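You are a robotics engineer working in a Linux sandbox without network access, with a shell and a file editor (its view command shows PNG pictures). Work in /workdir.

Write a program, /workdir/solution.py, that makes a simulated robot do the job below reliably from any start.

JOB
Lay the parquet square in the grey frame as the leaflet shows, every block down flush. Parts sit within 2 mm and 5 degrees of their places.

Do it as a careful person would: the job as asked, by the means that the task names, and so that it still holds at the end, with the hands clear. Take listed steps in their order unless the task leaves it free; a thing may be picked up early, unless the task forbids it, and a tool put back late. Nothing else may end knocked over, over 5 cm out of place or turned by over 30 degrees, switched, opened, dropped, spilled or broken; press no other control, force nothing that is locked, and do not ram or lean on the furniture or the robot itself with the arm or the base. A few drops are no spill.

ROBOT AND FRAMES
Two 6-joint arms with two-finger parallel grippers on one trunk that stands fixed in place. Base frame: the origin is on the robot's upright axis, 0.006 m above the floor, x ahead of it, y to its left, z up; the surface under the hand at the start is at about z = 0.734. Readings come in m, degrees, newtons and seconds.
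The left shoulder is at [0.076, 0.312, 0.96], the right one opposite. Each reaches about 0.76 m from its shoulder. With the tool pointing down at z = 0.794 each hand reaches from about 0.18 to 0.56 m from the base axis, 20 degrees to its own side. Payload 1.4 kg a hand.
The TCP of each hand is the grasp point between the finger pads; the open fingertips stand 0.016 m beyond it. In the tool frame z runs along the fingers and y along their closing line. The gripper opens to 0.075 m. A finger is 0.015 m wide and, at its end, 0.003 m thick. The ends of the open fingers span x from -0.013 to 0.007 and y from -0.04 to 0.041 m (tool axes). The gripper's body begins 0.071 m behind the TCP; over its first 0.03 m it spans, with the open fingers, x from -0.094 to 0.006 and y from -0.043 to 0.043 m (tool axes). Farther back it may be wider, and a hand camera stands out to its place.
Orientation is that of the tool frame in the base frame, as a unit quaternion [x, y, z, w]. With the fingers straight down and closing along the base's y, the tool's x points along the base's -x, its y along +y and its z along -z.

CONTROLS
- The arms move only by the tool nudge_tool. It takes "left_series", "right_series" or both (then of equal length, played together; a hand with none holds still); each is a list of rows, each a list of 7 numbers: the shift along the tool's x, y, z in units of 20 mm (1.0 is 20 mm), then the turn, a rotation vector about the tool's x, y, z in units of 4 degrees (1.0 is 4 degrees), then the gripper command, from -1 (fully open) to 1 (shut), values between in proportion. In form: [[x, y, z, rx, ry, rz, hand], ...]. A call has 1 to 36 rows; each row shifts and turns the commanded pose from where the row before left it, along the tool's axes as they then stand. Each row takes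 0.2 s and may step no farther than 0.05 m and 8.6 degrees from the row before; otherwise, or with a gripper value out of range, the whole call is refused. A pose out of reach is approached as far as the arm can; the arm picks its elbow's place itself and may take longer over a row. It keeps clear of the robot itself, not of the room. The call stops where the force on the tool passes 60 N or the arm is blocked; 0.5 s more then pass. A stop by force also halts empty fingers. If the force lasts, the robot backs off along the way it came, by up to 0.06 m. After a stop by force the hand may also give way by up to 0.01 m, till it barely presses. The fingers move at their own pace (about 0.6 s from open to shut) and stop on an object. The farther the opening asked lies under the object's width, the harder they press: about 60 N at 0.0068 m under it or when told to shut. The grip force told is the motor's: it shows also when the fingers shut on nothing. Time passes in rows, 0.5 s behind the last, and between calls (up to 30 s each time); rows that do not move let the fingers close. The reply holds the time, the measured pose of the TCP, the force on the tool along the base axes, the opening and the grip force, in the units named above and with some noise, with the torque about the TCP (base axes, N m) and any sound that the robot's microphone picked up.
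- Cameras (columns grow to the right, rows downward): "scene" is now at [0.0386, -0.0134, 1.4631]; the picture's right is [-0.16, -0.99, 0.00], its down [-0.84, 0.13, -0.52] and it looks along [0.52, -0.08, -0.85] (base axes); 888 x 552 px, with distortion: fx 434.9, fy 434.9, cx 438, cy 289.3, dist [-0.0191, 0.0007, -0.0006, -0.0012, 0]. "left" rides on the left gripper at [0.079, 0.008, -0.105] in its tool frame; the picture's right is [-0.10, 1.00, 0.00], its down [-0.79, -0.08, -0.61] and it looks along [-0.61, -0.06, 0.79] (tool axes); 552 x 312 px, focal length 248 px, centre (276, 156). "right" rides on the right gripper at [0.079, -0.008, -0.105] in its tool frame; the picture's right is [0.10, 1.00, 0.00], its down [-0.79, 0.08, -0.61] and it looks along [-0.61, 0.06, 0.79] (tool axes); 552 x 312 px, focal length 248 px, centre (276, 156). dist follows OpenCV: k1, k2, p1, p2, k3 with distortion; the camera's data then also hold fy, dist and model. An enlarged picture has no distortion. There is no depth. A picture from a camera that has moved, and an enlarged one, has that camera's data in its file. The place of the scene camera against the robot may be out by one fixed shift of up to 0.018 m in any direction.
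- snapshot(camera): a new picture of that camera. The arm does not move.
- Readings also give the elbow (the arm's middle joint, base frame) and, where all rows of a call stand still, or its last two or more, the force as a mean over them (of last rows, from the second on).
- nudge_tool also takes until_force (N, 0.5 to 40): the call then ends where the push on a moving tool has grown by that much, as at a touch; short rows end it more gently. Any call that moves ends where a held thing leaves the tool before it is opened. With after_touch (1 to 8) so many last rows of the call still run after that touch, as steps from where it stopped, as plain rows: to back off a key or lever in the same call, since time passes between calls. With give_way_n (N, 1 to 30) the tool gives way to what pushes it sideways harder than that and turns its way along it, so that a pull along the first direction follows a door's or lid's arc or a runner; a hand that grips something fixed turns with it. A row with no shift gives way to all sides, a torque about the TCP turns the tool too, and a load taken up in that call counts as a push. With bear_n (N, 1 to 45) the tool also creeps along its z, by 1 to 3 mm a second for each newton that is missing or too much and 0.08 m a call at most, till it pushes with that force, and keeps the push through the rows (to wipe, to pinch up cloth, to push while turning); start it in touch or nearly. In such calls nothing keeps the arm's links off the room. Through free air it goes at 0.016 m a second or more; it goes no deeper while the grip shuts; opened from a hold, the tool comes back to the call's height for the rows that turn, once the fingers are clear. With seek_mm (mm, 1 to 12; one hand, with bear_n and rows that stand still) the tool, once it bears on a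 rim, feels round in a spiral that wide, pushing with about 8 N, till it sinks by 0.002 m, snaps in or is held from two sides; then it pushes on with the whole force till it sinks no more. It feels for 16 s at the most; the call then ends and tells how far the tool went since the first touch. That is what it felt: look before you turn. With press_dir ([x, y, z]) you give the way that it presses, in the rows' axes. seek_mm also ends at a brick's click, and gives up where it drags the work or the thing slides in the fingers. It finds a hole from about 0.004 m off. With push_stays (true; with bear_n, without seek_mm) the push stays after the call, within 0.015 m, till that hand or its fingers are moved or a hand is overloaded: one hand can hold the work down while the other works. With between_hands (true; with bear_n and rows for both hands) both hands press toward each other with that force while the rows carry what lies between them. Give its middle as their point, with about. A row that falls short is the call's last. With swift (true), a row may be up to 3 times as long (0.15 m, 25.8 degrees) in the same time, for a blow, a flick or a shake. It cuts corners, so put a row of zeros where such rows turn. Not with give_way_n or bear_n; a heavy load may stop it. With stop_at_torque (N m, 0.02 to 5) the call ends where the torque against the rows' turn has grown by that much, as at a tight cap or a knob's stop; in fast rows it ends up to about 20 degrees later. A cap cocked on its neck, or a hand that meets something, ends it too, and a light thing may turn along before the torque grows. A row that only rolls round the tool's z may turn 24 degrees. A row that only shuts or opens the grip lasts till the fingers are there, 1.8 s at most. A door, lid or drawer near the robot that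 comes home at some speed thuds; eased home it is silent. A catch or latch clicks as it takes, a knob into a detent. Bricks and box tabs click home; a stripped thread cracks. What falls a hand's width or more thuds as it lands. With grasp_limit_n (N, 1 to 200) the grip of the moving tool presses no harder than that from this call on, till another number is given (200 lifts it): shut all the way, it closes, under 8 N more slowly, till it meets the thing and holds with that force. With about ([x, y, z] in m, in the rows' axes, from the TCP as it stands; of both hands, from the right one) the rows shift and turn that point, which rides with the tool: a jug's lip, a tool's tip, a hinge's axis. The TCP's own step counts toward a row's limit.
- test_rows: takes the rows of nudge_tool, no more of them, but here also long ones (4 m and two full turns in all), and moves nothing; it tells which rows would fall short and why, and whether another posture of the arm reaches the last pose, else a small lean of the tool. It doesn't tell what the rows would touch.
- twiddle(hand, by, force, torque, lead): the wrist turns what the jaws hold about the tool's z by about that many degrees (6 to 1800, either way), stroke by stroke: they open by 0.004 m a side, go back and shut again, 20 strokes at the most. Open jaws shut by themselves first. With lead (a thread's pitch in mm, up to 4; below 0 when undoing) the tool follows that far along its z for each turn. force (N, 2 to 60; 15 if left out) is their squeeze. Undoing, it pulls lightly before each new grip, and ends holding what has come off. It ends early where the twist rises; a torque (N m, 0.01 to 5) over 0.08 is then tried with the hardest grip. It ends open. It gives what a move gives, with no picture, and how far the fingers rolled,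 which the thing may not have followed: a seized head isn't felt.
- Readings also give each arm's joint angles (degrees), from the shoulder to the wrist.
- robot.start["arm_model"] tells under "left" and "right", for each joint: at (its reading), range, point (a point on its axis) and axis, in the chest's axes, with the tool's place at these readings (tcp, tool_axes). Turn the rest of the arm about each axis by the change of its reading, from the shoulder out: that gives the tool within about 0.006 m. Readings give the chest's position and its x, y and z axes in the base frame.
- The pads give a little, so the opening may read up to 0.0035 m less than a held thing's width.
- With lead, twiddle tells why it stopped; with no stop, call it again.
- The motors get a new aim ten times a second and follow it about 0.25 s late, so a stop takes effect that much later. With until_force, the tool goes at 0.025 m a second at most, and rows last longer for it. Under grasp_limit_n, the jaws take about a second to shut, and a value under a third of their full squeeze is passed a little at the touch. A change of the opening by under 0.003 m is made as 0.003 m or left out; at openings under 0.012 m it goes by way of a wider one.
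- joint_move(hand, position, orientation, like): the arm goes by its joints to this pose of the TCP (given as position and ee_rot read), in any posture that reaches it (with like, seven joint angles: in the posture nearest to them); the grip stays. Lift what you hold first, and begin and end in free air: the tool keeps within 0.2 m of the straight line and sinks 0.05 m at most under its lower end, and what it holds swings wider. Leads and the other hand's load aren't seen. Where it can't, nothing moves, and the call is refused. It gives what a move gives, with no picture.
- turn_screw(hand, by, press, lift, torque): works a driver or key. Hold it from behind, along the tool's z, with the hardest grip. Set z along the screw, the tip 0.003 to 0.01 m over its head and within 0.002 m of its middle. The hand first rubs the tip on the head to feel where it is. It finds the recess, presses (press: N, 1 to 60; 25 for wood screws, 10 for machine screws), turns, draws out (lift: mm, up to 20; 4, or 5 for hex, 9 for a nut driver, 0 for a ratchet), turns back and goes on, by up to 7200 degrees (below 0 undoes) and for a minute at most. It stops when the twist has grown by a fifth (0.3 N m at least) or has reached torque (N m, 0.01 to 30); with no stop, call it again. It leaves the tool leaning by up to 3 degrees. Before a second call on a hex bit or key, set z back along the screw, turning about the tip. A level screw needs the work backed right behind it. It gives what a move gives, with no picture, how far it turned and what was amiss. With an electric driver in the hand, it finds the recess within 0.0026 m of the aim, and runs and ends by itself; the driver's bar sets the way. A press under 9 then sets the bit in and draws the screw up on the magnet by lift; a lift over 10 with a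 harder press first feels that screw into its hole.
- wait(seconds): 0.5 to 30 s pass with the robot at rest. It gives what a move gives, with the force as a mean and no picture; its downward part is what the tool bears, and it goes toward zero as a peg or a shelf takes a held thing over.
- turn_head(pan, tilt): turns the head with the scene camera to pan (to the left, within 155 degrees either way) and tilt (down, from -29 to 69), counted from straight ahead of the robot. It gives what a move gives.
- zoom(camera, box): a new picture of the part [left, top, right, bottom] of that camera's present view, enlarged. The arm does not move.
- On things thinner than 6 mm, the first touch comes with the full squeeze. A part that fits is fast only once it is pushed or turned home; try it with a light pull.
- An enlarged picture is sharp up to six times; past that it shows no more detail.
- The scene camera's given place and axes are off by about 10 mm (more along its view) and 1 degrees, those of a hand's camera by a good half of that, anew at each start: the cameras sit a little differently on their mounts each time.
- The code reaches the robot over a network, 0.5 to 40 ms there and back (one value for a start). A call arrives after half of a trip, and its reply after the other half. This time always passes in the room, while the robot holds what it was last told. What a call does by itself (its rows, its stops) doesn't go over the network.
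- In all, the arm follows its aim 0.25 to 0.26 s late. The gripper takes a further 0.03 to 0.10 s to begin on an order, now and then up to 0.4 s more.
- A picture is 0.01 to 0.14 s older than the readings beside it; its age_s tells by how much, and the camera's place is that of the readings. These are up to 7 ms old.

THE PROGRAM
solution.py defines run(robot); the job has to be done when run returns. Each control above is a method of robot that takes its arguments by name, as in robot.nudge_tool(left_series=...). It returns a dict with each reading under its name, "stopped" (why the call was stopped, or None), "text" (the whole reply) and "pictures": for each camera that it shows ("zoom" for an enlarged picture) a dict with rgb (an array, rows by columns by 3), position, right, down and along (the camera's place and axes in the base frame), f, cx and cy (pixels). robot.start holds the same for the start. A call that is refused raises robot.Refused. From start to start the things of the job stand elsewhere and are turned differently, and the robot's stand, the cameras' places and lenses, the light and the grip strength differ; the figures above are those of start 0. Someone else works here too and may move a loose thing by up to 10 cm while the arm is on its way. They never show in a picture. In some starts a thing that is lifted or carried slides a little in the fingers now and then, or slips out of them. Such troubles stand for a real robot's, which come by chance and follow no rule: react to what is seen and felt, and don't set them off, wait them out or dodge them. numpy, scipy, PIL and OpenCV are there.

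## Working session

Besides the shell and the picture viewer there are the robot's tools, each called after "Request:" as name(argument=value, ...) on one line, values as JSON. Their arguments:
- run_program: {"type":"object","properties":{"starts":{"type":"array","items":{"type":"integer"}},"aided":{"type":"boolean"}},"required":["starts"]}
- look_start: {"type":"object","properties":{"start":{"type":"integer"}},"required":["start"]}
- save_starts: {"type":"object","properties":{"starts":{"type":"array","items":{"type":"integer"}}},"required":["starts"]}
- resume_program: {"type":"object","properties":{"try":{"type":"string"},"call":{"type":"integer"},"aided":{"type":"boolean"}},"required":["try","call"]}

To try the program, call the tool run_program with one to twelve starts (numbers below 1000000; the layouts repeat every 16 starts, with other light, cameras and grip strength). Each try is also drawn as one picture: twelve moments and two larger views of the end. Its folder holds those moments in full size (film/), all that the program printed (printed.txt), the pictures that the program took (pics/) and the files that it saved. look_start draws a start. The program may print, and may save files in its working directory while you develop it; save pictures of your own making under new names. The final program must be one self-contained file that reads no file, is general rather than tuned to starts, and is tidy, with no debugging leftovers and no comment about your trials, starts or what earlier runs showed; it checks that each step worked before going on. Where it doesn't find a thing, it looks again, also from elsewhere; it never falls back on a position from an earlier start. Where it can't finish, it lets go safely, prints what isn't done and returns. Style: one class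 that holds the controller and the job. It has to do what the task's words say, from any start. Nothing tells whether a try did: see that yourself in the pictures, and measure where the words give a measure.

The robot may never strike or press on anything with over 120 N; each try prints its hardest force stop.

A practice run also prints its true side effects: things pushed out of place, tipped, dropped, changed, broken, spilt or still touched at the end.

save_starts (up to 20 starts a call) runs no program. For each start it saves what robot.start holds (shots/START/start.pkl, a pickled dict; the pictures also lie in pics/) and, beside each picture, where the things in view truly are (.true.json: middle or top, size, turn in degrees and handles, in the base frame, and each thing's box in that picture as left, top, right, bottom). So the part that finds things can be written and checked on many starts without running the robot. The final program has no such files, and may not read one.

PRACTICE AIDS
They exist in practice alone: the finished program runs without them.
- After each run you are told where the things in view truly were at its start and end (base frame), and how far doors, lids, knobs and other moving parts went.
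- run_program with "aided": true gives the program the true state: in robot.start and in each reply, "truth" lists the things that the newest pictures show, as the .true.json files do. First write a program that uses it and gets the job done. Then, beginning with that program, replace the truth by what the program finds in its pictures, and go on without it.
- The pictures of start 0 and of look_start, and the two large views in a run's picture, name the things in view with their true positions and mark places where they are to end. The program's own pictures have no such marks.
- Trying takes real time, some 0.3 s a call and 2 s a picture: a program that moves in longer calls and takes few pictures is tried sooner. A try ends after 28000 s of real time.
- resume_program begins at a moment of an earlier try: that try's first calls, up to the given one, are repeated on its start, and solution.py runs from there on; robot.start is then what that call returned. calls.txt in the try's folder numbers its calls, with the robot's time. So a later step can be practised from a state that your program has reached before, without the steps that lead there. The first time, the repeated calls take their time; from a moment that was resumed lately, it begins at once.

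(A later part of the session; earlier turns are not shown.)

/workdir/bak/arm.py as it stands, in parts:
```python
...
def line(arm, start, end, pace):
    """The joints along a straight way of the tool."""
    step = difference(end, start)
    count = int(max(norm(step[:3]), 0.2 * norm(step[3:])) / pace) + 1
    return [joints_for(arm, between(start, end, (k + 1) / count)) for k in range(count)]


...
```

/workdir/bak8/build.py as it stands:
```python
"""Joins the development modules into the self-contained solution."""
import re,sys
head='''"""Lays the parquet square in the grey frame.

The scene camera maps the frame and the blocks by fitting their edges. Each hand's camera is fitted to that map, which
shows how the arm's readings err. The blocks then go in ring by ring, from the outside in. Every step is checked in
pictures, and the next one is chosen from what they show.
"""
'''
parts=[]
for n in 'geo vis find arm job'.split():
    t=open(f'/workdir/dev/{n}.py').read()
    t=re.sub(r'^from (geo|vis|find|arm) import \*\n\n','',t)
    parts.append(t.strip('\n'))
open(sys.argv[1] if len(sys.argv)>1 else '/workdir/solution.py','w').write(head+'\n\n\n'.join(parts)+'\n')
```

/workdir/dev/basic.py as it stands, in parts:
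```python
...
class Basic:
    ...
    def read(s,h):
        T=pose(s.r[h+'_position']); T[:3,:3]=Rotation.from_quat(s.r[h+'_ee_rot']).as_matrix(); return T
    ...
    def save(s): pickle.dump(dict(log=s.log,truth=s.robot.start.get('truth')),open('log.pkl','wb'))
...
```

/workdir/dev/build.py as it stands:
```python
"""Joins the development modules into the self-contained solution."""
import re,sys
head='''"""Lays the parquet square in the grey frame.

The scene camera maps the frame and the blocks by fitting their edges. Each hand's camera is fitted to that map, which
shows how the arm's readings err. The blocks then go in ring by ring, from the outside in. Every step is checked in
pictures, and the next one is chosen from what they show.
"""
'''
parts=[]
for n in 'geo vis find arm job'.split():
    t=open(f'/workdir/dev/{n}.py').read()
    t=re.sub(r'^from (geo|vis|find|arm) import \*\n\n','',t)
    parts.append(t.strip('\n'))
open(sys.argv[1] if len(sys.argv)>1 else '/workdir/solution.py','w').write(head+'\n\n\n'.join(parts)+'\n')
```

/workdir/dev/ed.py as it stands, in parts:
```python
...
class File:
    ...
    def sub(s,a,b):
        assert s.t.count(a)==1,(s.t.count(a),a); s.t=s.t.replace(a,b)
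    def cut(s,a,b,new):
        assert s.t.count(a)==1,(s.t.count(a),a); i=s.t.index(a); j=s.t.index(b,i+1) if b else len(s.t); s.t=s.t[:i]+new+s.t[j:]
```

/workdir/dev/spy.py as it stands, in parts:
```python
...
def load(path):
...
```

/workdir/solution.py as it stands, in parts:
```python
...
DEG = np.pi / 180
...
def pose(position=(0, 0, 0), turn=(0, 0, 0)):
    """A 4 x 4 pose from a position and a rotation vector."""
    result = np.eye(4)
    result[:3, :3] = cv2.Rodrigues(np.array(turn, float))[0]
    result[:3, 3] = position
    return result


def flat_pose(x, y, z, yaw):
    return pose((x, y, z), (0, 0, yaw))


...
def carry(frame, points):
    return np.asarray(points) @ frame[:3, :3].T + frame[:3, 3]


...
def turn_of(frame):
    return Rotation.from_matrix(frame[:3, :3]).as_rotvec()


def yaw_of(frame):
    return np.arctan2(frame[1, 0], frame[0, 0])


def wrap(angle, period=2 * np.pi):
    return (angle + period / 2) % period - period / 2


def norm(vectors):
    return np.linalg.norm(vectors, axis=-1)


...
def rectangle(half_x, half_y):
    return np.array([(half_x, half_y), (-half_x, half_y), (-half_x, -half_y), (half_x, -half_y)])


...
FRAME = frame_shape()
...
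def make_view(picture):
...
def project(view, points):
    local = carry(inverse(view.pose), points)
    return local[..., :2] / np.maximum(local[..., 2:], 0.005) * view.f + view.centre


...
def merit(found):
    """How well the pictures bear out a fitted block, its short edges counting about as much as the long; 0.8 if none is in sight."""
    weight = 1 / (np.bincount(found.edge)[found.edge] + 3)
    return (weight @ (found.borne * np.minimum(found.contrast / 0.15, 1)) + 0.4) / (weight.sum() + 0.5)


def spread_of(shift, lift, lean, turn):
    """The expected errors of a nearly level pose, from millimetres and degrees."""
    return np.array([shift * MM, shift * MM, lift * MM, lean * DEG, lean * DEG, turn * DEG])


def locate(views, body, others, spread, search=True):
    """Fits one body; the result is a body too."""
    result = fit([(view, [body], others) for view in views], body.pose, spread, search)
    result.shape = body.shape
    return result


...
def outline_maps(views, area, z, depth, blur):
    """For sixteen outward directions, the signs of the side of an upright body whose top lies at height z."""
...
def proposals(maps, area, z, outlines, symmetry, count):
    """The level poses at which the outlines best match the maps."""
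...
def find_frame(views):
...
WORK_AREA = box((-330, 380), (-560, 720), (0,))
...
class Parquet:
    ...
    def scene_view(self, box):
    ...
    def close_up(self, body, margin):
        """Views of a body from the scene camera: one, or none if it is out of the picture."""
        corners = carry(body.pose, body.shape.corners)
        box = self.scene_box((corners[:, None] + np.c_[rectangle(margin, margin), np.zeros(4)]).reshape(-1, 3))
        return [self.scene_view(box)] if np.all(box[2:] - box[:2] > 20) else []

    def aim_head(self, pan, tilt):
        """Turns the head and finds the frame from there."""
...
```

```bash
cd /workdir && cat runs/039_start208/pics/008_zoom.json; echo; cat > tmp/f208.py <<'EOF'
import sys, json, numpy as np, cv2
sys.path.insert(0,'/workdir')
import solution as S
from PIL import Image
def pic(p):
    d=json.load(open(p+'.json')); d['rgb']=np.array(Image.open(p+'.png').convert('RGB')); return d
for a,b in (('005','006'),('008','009')):
    ov=S.make_view(pic(f'runs/039_start208/pics/{a}_zoom'))
    cl=S.make_view(pic(f'runs/039_start208/pics/{b}_zoom'))
    area = np.array([(0.2, -0.55), (0.8, 0.55)])
    outlines = [S.rectangle(half, half) for half in (S.FRAME_OUTER, S.FRAME_INNER)]
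    for z in (0.76,0.73,0.79):
        for guess in S.proposals(S.outline_maps([ov], area, z, 0, 8), area, z - S.RAIL, outlines, 4, 2):
            guess = S.flat_pose(*guess[:3, 3], S.wrap(S.yaw_of(guess), np.pi / 2))
            f=S.locate([ov], S.Record(shape=S.FRAME, pose=guess), [], S.spread_of(8, 12, 1, 1.5))
            print(z, guess[:3,3].round(3), f.pose[:3,3].round(4), (S.turn_of(f.pose)/S.DEG).round(2), round(f.support,3))
    f=S.find_frame([ov])
    print('best',f.pose[:3,3].round(4), (S.turn_of(f.pose)/S.DEG).round(2), f.support)
    ims=[]
    for search in (None,True,False):
        if search is not None:
            f=S.locate([cl],f,[],S.spread_of(4,8,1,1),search)
            print('  close',f.pose[:3,3].round(4), (S.turn_of(f.pose)/S.DEG).round(2), f.support)
        im=cl.image.astype(np.uint8).copy()
        for e in S.FRAME.edges:
            p=S.project(cl,S.carry(f.pose,e))
            cv2.line(im,tuple((p[0]*16).astype(int)),tuple((p[1]*16).astype(int)),(0,255,0),1,cv2.LINE_AA,4)
        ims.append(im)
    Image.fromarray(np.concatenate([ims[0],ims[2]],axis=1)).save(f'tmp/f208_{a}.png')
EOF
python3 tmp/f208.py
```

```text
{"position": [0.0405, 0.0001, 1.4639], "right": [0.0017, -1.0, 0.0], "down": [-0.8475, -0.0014, -0.5308], "along": [0.5308, 0.0009, -0.8475], "f": 345.5, "cx": 435.1, "cy": 287.4, "age_s": 0.029}
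0.76 [ 0.51  -0.076  0.751] [ 0.5115 -0.0758  0.745 ] [-0.88  0.14 -5.1 ] 0.923
0.76 [ 0.53  -0.076  0.751] [ 0.5347 -0.0779  0.7455] [-0.8  -0.2  -5.05] 1.0
0.73 [ 0.526 -0.078  0.721] [ 0.535  -0.078   0.7449] [-0.91 -0.24 -5.13] 1.0
0.73 [ 0.548 -0.08   0.721] [ 0.5355 -0.078   0.7443] [-0.91 -0.33 -5.14] 1.0
0.79 [ 0.496 -0.068  0.781] [ 0.5103 -0.0756  0.7465] [-0.9   0.19 -5.27] 1.0
0.79 [ 0.42  -0.056  0.781] [ 0.4147 -0.052   0.8074] [ 0.15  0.4  -5.38] 0.743
best [ 0.5347 -0.0779  0.7455] [-0.8  -0.2  -5.05] 1.0
  close [ 0.5359 -0.0781  0.743 ] [-1.01 -0.19 -5.12] 0.9913793103448276
  close [ 0.5359 -0.0781  0.743 ] [-1.01 -0.19 -5.12] 0.9913793103448276
0.76 [ 0.512 -0.076  0.751] [ 0.5112 -0.0758  0.7452] [-0.82  0.06 -5.12] 1.0
0.76 [ 0.53  -0.076  0.751] [ 0.5346 -0.0779  0.7456] [-0.79 -0.19 -5.05] 1.0
0.73 [ 0.528 -0.078  0.721] [ 0.535  -0.0779  0.745 ] [-0.9  -0.25 -5.13] 1.0
0.73 [ 0.548 -0.08   0.721] [ 0.5355 -0.078   0.7444] [-0.9  -0.32 -5.14] 1.0
0.79 [ 0.496 -0.068  0.781] [ 0.5264 -0.0776  0.7516] [ 1.6   0.17 -6.02] 0.831
0.79 [ 0.42  -0.056  0.781] [ 0.4147 -0.052   0.8076] [ 0.19  0.35 -5.38] 0.757
best [ 0.5112 -0.0758  0.7452] [-0.82  0.06 -5.12] 1.0
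  close [ 0.5119 -0.0759  0.7428] [-1.03  0.26 -5.14] 0.6979472140762464
  close [ 0.5119 -0.0759  0.7428] [-1.03  0.26 -5.14] 0.6979472140762464
```

View /workdir/tmp/f208_008.png

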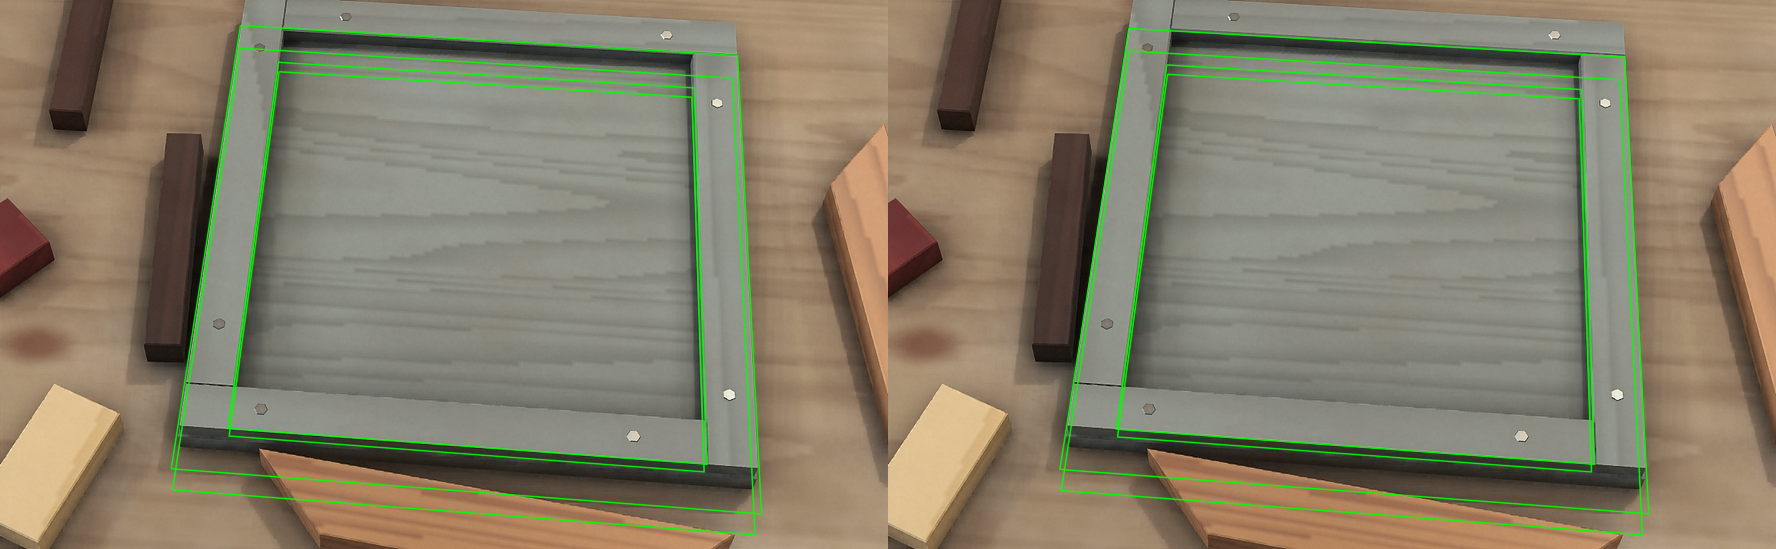

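```bash
cd /workdir && nproc && cat > tmp/fstats.py <<'EOF'
import sys, json, glob, os, numpy as np, cv2
sys.path.insert(0,'/workdir')
import solution as S
from PIL import Image
from multiprocessing import Pool
cv2.setNumThreads(1)
def pic(p):
    d=json.load(open(p+'.json')); d['rgb']=np.array(Image.open(p+'.png').convert('RGB')); return d
def one(arg):
    d,a,b=arg
    ov=S.make_view(pic(f'{d}/pics/{a}_zoom'))
    cl=S.make_view(pic(f'{d}/pics/{b}_zoom'))
    area = np.array([(0.2, -0.55), (0.8, 0.55)])
    outlines = [S.rectangle(half, half) for half in (S.FRAME_OUTER, S.FRAME_INNER)]
    fs=[]
    for z in (0.76,0.73,0.79):
        for guess in S.proposals(S.outline_maps([ov], area, z, 0, 8), area, z - S.RAIL, outlines, 4, 2):
            guess = S.flat_pose(*guess[:3, 3], S.wrap(S.yaw_of(guess), np.pi / 2))
            fs.append(S.locate([ov], S.Record(shape=S.FRAME, pose=guess), [], S.spread_of(8, 12, 1, 1.5)))
    cs=fs
    for search in (True,False):
        cs=[S.locate([cl],f,[],S.spread_of(4,8,1,1),search) for f in cs]
    best=max(cs,key=lambda c:c.count*c.support)
    good=[np.linalg.norm(c.pose[:3,3]-best.pose[:3,3])<0.003 for c in cs]
    mc=lambda f: float(np.mean(f.borne*np.minimum(f.contrast,0.5))) if len(f.borne) else 0
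    def mx(vals,flag): return max([v for v,g in zip(vals,good) if g==flag],default=0)
    out=[]
    for vals in ([f.support for f in fs],[S.merit(f) for f in fs],[mc(f) for f in fs],[c.support for c in cs],[S.merit(c) if c.count else 0 for c in cs]):
        out+= [mx(vals,True),mx(vals,False)]
    return d,a,sum(good),out
args=[]
for d in sorted(glob.glob('runs/0[23]*_start*')):
    if not os.path.exists(d+'/calls.txt'): continue
    c=[l.split()[3] for l in open(d+'/calls.txt').read().splitlines()[:8] if len(l.split())>3]
    if c==['nudge_tool','nudge_tool','turn_head','zoom','zoom','turn_head','zoom','zoom'] and os.path.exists(d+'/pics/009_zoom.png'):
        args+=[(d,'005','006'),(d,'008','009')]
print(len(args))
with Pool(4) as p: res=p.map(one,args)
A=np.array([r[3] for r in res])
for k,n in enumerate(['ov support','ov merit','ov contrast','close support','close merit']):
    t,f=A[:,2*k],A[:,2*k+1]
    print(n,'true min %.3f med %.3f | false max %.3f | margin min %.3f'%(t.min(),np.median(t),f.max(),(t-f).min()))
print('good counts',np.bincount([r[2] for r in res]))
for r in sorted(res,key=lambda r:r[3][6])[:8]: print(r[0],r[1],r[2],np.round(r[3],2))
print()
for r in sorted(res,key=lambda r:-r[3][7])[:8]: print(r[0],r[1],r[2],np.round(r[3],2))
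EOF
OMP_NUM_THREADS=1 OPENBLAS_NUM_THREADS=1 python3 tmp/fstats.py; cat dev/ed.py; cat tmp/ends.py
```

```text
2
132
"""Helpers for scripted edits."""
class File:
    def __init__(s,n): s.p=f'/workdir/dev/{n}.py'; s.t=open(s.p).read()
    def __enter__(s): return s
    def __exit__(s,e,*a):
        if e is None: open(s.p,'w').write(s.t)
    def sub(s,a,b):
        assert s.t.count(a)==1,(s.t.count(a),a); s.t=s.t.replace(a,b)
    def cut(s,a,b,new):
        assert s.t.count(a)==1,(s.t.count(a),a); i=s.t.index(a); j=s.t.index(b,i+1) if b else len(s.t); s.t=s.t[:i]+new+s.t[j:]
"""python3 tmp/ends.py FILE: offsets of the true end places from the pattern (frame taken from the oaks' cross positions)"""
import sys,numpy as np
from scipy.optimize import least_squares
P=[(0,95)]*4+[(-9.5,66.5)]*4+[(19,38)]*4+[(0,0)]
R=lambda a:np.array([[np.cos(a),-np.sin(a)],[np.sin(a),np.cos(a)]])
A=[]
for l in open(sys.argv[1]):
    v=np.array(l.split(),float); X=v[1:].reshape(13,2); c=X[:4].mean(0); d=X[0]-c; a=(np.arctan2(d[1],d[0])+np.pi/4)%(np.pi/2)-np.pi/4
    def off(q): return np.array([min(((x-q[:2])@R(q[2]+k*np.pi/2)-p for k in range(4 if any(p) else 1)),key=np.linalg.norm) for x,p in zip(X,P)])
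    q=least_squares(lambda q:np.r_[(off(q)[:4]*(.5,1)).ravel(),(off(q)[4:8]*(.1,.5)).ravel()],np.r_[c,a]).x; o=off(q); A.append(o)
    print(int(v[0]),'c %.1f %.1f %.2f'%(*q[:2],np.degrees(q[2])),'max %.1f |'%np.linalg.norm(o,axis=1).max(),' '.join('%.1f,%.1f'%tuple(x) for x in o[4:]))
A=np.array(A)
for n,s in (('oak',slice(0,4)),('walnut',slice(4,8)),('maple',slice(8,12)),('cherry',slice(12,13))):
    B=A[:,s].reshape(-1,2); print(n,'mean',B.mean(0).round(2),'median',np.median(B,0).round(2),'sd',B.std(0).round(2),'radial max %.2f'%np.linalg.norm(B,axis=1).max())multiprocessing.pool.RemoteTraceback: 
"""
Traceback (most recent call last):
  File "/workdir/tmp/fstats.py", line 11, in one
    ov=S.make_view(pic(f'{d}/pics/{a}_zoom'))
                   ~~~^^^^^^^^^^^^^^^^^^^^^^
  File "/workdir/tmp/fstats.py", line 8, in pic
    d=json.load(open(p+'.json')); d['rgb']=np.array(Image.open(p+'.png').convert('RGB')); return d
                ~~~~^^^^^^^^^^^
FileNotFoundError: [Errno 2] No such file or directory: 'runs/021_start10/pics/005_zoom.json'
"""

The above exception was the direct cause of the following exception:

Traceback (most recent call last):
  File "/workdir/tmp/fstats.py", line 38, in <module>
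    with Pool(4) as p: res=p.map(one,args)
                           ~~~~~^^^^^^^^^^
FileNotFoundError: [Errno 2] No such file or directory: 'runs/021_start10/pics/005_zoom.json'
```

```bash
cd /workdir && sed -i "s#os.path.exists(d+'/pics/009_zoom.png')#all(os.path.exists(d+f'/pics/00{k}_zoom.{e}') for k in (5,6,8,9) for e in ('png','json'))#; s/Pool(4)/Pool(2)/" tmp/fstats.py && OMP_NUM_THREADS=1 OPENBLAS_NUM_THREADS=1 python3 tmp/fstats.py
```

```text
86
ov support true min 0.956 med 1.000 | false max 1.000 | margin min 0.000
ov merit true min 0.949 med 0.988 | false max 0.987 | margin min 0.000
ov contrast true min 0.449 med 0.475 | false max 0.480 | margin min -0.000
close support true min 0.928 med 0.989 | false max 0.893 | margin min 0.075
close merit true min 0.927 med 0.978 | false max 0.878 | margin min 0.077
good counts [ 0  0  1  8 29 33 15]
runs/038_start59 008 6 [1.   0.   0.99 0.   0.49 0.   0.93 0.   0.93 0.  ]
runs/028_start21 008 5 [0.99 0.8  0.98 0.77 0.47 0.34 0.93 0.55 0.93 0.52]
runs/028_start21 005 5 [0.99 0.72 0.98 0.7  0.47 0.31 0.94 0.58 0.93 0.56]
runs/038_start59 005 6 [1.   0.   0.99 0.   0.48 0.   0.94 0.   0.93 0.  ]
runs/028_start37 008 6 [0.99 0.   0.98 0.   0.48 0.   0.95 0.   0.94 0.  ]
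runs/038_start53 008 6 [1.   0.   0.99 0.   0.48 0.   0.95 0.   0.94 0.  ]
runs/028_start37 005 6 [1.   0.   0.99 0.   0.48 0.   0.96 0.   0.95 0.  ]
runs/028_start36 008 5 [0.99 0.82 0.98 0.76 0.48 0.31 0.96 0.78 0.95 0.74]

runs/023_start22 008 2 [1.   1.   0.99 0.99 0.48 0.48 0.97 0.89 0.95 0.88]
runs/021_start4 008 4 [1.   0.81 0.99 0.77 0.48 0.31 0.99 0.8  0.98 0.75]
runs/021_start4 005 4 [1.   0.81 0.99 0.76 0.48 0.3  0.99 0.79 0.97 0.75]
runs/028_start36 008 5 [0.99 0.82 0.98 0.76 0.48 0.31 0.96 0.78 0.95 0.74]
runs/039_start201 008 4 [1.   0.81 0.99 0.73 0.48 0.29 0.99 0.77 0.98 0.65]
runs/039_start208 005 3 [1.   1.   0.99 0.98 0.47 0.41 0.99 0.77 0.98 0.69]
runs/038_start52 005 4 [0.99 0.81 0.98 0.79 0.46 0.32 1.   0.76 0.98 0.74]
runs/038_start52 008 4 [0.99 0.79 0.98 0.74 0.47 0.3  0.99 0.76 0.97 0.74]
```

```bash
cd /workdir && grep -n "find_frame\|aim_head" dev/*.py | grep -v "^dev/old" && python3 - <<'EOF'
import sys; sys.path.insert(0,'dev')
from ed import File
with File('find') as f:
    f.sub('''def find_frame(views):
    area''','''def borne_out(finds):
    """The fits that the pictures bear out, the best first."""
    return sorted((found for found in finds if found.support > 0.8), key=lambda found: -found.count * found.support)


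def find_frames(views):
    """The likely poses of the frame, the best first."""
    area''')
    f.sub('''    return max(finds, key=lambda found: found.support, default=None)
''','''    return borne_out(finds)
''')
EOF
grep -n "def aim_head" -A 28 dev/job.py
```

```text
dev/find.py:82:def find_frame(views):
dev/job.py:226:    def aim_head(self, pan, tilt):
dev/job.py:231:        found = find_frame([self.overview])
dev/job.py:240:        found = self.aim_head(0, 58) or self.aim_head(25, 54) or self.aim_head(-25, 54)
dev/job.py:242:            found = self.aim_head(np.arctan(carry(found.pose, WORK_AREA.mean(axis=0))[1]) / DEG, 58)
226:    def aim_head(self, pan, tilt):
227-        """Turns the head and finds the frame from there."""
228-        self.reading = self.robot.turn_head(pan=float(pan), tilt=float(tilt))
229-        height, width = self.robot.start["pictures"]["scene"]["rgb"].shape[:2]
230-        self.overview = self.scene_view((0, 0, width, height))
231-        found = find_frame([self.overview])
232-        if found:
233-            views = self.close_up(found, 0.02)
234-            for search in (True, False):
235-                found = locate(views, found, [], spread_of(4, 8, 1, 1), search)
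236-        return found if found and found.support > 0.7 else None
237-
238-    def find_workplace(self):
239-        """Finds the frame, levels the scene camera by it, and finds the leaflet and the robot's own shoulder plate."""
240-        found = self.aim_head(0, 58) or self.aim_head(25, 54) or self.aim_head(-25, 54)
241-        if found:
242-            found = self.aim_head(np.arctan(carry(found.pose, WORK_AREA.mean(axis=0))[1]) / DEG, 58)
243-        if not found:
244-            return False
245-        self.frame = Record(shape=FRAME, pose=flat_pose(*found.pose[:3, 3], yaw_of(found.pose)))
246-        self.bench = self.frame.pose[2, 3] - PLATE
247-        self.scene_fix = self.frame.pose @ inverse(found.pose)
248-        self.overview.pose = self.scene_fix @ self.overview.pose
249-        self.leaflet = find_leaflet(self.overview, self.frame)
250-        self.shoulders = locate([self.overview], SHOULDERS, [], spread_of(10, 10, 0.1, 1))
251-        return True
252-
253-    def lying(self, *left_out):
254-        left_out += tuple(arm.block for arm in self.arms)
```

```bash
cd /workdir && cp solution.py tmp/sol_039.py && python3 - <<'EOF'
import sys; sys.path.insert(0,'dev')
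from ed import File
with File('job') as f:
    f.cut('''    def aim_head(self, pan, tilt):''','''        if not found:
            return False
        self.frame =''','''    def aim_head(self, pan, tilt):
        """Turns the head and finds the frame from there. Enlarged views decide between the fits that the overview allows."""
        self.reading = self.robot.turn_head(pan=float(pan), tilt=float(tilt))
        height, width = self.robot.start["pictures"]["scene"]["rgb"].shape[:2]
        self.overview = self.scene_view((0, 0, width, height))
        finds = find_frames([self.overview])
        for margin in (0.05, 0.02):
            views = self.close_up(finds[0], margin) if finds else []
            for search in (True, False):
                finds = [locate(views, found, [], spread_of(4, 8, 1, 1), search) for found in finds]
            finds = borne_out(finds)
        return finds[0] if finds else None

    def face_work(self):
        """Turns the head to the middle of the work, trying from several sides, and finds the frame from there."""
        for pan, tilt in ((0, 58), (25, 56), (-25, 60), (10, 54)):
            found = self.aim_head(pan, tilt)
            if found:
                found = self.aim_head(np.arctan(carry(found.pose, WORK_AREA.mean(axis=0))[1]) / DEG, tilt)
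            if found:
                return found
        return None

    def find_workplace(self):
        """Finds the frame, levels the scene camera by it, and finds the leaflet and the robot's own shoulder plate."""
        found = self.face_work()
''')
EOF
python3 dev/build.py && diff tmp/sol_039.py solution.py
cat > tmp/e039.txt <<'EOF'
200 384 23 571 64 497 -50 458 137 413 20 501 -20 541 67 455 108 487 85 520 32 435 55 466 2 478 43
201 321 41 512 51 421 -49 412 141 483 59 350 33 405 113 430 -21 377 64 435 84 400 6 456 28 417 45
202 344 37 461 -31 529 85 412 153 499 88 463 -2 374 35 409 123 479 51 444 104 394 70 428 18 436 61
203 542 -190 447 -93 638 -95 544 1 535 -27 610 -85 475 -103 552 -162 504 -73 563 -57 522 -133 581 -115 541 -94
204 404 -217 513 -137 324 -109 433 -28 351 -122 486 -122 418 -191 419 -55 454 -147 383 -97 393 -158 443 -87 419 -123
205 369 19 462 -79 468 112 560 13 458 84 532 24 473 -51 397 9 427 37 486 55 445 -22 503 -5 465 16
206 527 -8 340 -47 453 -121 414 66 410 36 457 -91 497 -4 370 -51 476 -39 445 14 391 -17 423 -69 433 -28
207 537 -149 529 42 628 -49 437 -58 600 -41 466 -66 521 13 546 -121 493 -35 573 -72 515 -91 551 -14 533 -53
209 403 -200 593 -221 488 -306 508 -116 566 -208 495 -143 430 -214 501 -278 522 -174 535 -235 462 -187 474 -246 497 -211
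210 365 132 482 63 434 248 550 180 521 182 395 129 484 93 431 218 416 163 449 113 468 198 500 146 458 156
211 448 -85 531 -192 424 -275 341 -167 435 -112 504 -178 368 -180 437 -248 414 -215 461 -144 472 -203 399 -156 436 -179
EOF
python3 tmp/ends.py tmp/e039.txt
```

```text
509c509,515
< def find_frame(views):
---
> def borne_out(finds):
>     """The fits that the pictures bear out, the best first."""
>     return sorted((found for found in finds if found.support > 0.8), key=lambda found: -found.count * found.support)
> 
> 
> def find_frames(views):
>     """The likely poses of the frame, the best first."""
517c523
<     return max(finds, key=lambda found: found.support, default=None)
---
>     return borne_out(finds)
1024c1030
<         """Turns the head and finds the frame from there."""
---
>         """Turns the head and finds the frame from there. Enlarged views decide between the fits that the overview allows."""
1028,1030c1034,1036
<         found = find_frame([self.overview])
<         if found:
<             views = self.close_up(found, 0.02)
---
>         finds = find_frames([self.overview])
>         for margin in (0.05, 0.02):
>             views = self.close_up(finds[0], margin) if finds else []
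1032,1033c1038,1050
<                 found = locate(views, found, [], spread_of(4, 8, 1, 1), search)
<         return found if found and found.support > 0.7 else None
---
>                 finds = [locate(views, found, [], spread_of(4, 8, 1, 1), search) for found in finds]
>             finds = borne_out(finds)
>         return finds[0] if finds else None
> 
>     def face_work(self):
>         """Turns the head to the middle of the work, trying from several sides, and finds the frame from there."""
>         for pan, tilt in ((0, 58), (25, 56), (-25, 60), (10, 54)):
>             found = self.aim_head(pan, tilt)
>             if found:
>                 found = self.aim_head(np.arctan(carry(found.pose, WORK_AREA.mean(axis=0))[1]) / DEG, tilt)
>             if found:
>                 return found
>         return None
1037,1039c1054
<         found = self.aim_head(0, 58) or self.aim_head(25, 54) or self.aim_head(-25, 54)
<         if found:
<             found = self.aim_head(np.arctan(carry(found.pose, WORK_AREA.mean(axis=0))[1]) / DEG, 58)
---
>         found = self.face_work()
200 c 477.4 43.5 12.02 max 1.7 | -0.1,1.4 -0.3,0.6 -0.2,0.6 1.0,1.2 -1.0,0.5 1.2,1.3 1.0,1.1 0.8,0.3 0.5,-0.7
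201 c 416.5 46.0 2.81 max 1.6 | -0.2,0.5 -0.2,0.6 1.3,1.0 -0.7,1.1 0.9,0.6 1.3,-0.9 -0.6,1.1 0.9,0.6 0.4,-1.0
202 c 436.5 61.0 14.69 max 1.9 | -0.8,0.8 -0.1,1.1 0.3,0.6 -1.4,0.5 1.4,0.6 -0.9,1.7 0.5,0.8 0.1,1.4 -0.5,0.2
203 c 542.6 -94.4 -0.65 max 2.1 | 1.1,0.8 -0.7,0.8 0.1,1.0 -0.7,1.0 2.0,0.8 1.0,-0.4 1.1,0.8 1.2,0.6 -1.6,0.4
204 c 418.5 -122.7 -8.60 max 1.4 | 0.1,0.4 -1.2,0.1 -0.2,1.1 -0.1,0.5 -0.2,0.7 1.1,1.0 0.9,0.8 -0.1,0.9 0.5,-0.3
205 c 464.6 16.4 -1.84 max 1.7 | 0.7,0.8 -0.2,0.6 -1.1,0.6 -0.1,0.8 0.4,0.2 1.2,1.2 -0.6,1.0 1.2,1.1 0.4,-0.4
206 c 433.5 -27.5 11.76 max 1.6 | -0.6,0.5 -0.6,0.5 -0.6,0.5 -0.6,0.5 0.9,1.3 0.7,0.3 -0.1,1.5 -0.3,0.5 -0.6,-0.4
207 c 532.7 -53.6 2.49 max 1.9 | -0.2,1.3 0.0,0.7 0.7,0.5 -0.9,1.4 1.3,0.8 1.1,1.5 0.3,-1.4 1.0,0.8 0.3,0.6
209 c 498.0 -210.8 -6.18 max 1.7 | -0.6,0.8 -0.8,0.6 -1.0,0.7 -0.7,-0.0 0.9,1.2 1.0,1.4 0.8,0.3 1.1,-0.5 -1.0,-0.3
210 c 457.7 155.6 14.50 max 1.6 | -0.3,1.4 -0.5,0.9 -0.3,0.6 -0.8,0.6 -1.3,0.5 0.1,1.0 1.6,0.5 0.8,0.5 0.4,0.4
211 c 435.9 -179.9 -7.39 max 1.8 | -0.2,0.7 -1.1,0.7 0.7,0.9 -0.3,0.9 -1.8,-0.4 1.2,0.8 -0.7,0.7 -0.0,1.7 -0.1,0.9
oak mean [-0.07  0.54] median [-0.08  0.56] sd [0.36 0.17] radial max 1.00
walnut mean [-0.28  0.75] median [-0.27  0.73] sd [0.61 0.31] radial max 1.67
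maple mean [0.53 0.71] median [0.91 0.79] sd [0.83 0.64] radial max 2.13
cherry mean [-0.1  -0.05] median [ 0.35 -0.26] sd [0.68 0.55] radial max 1.64
```

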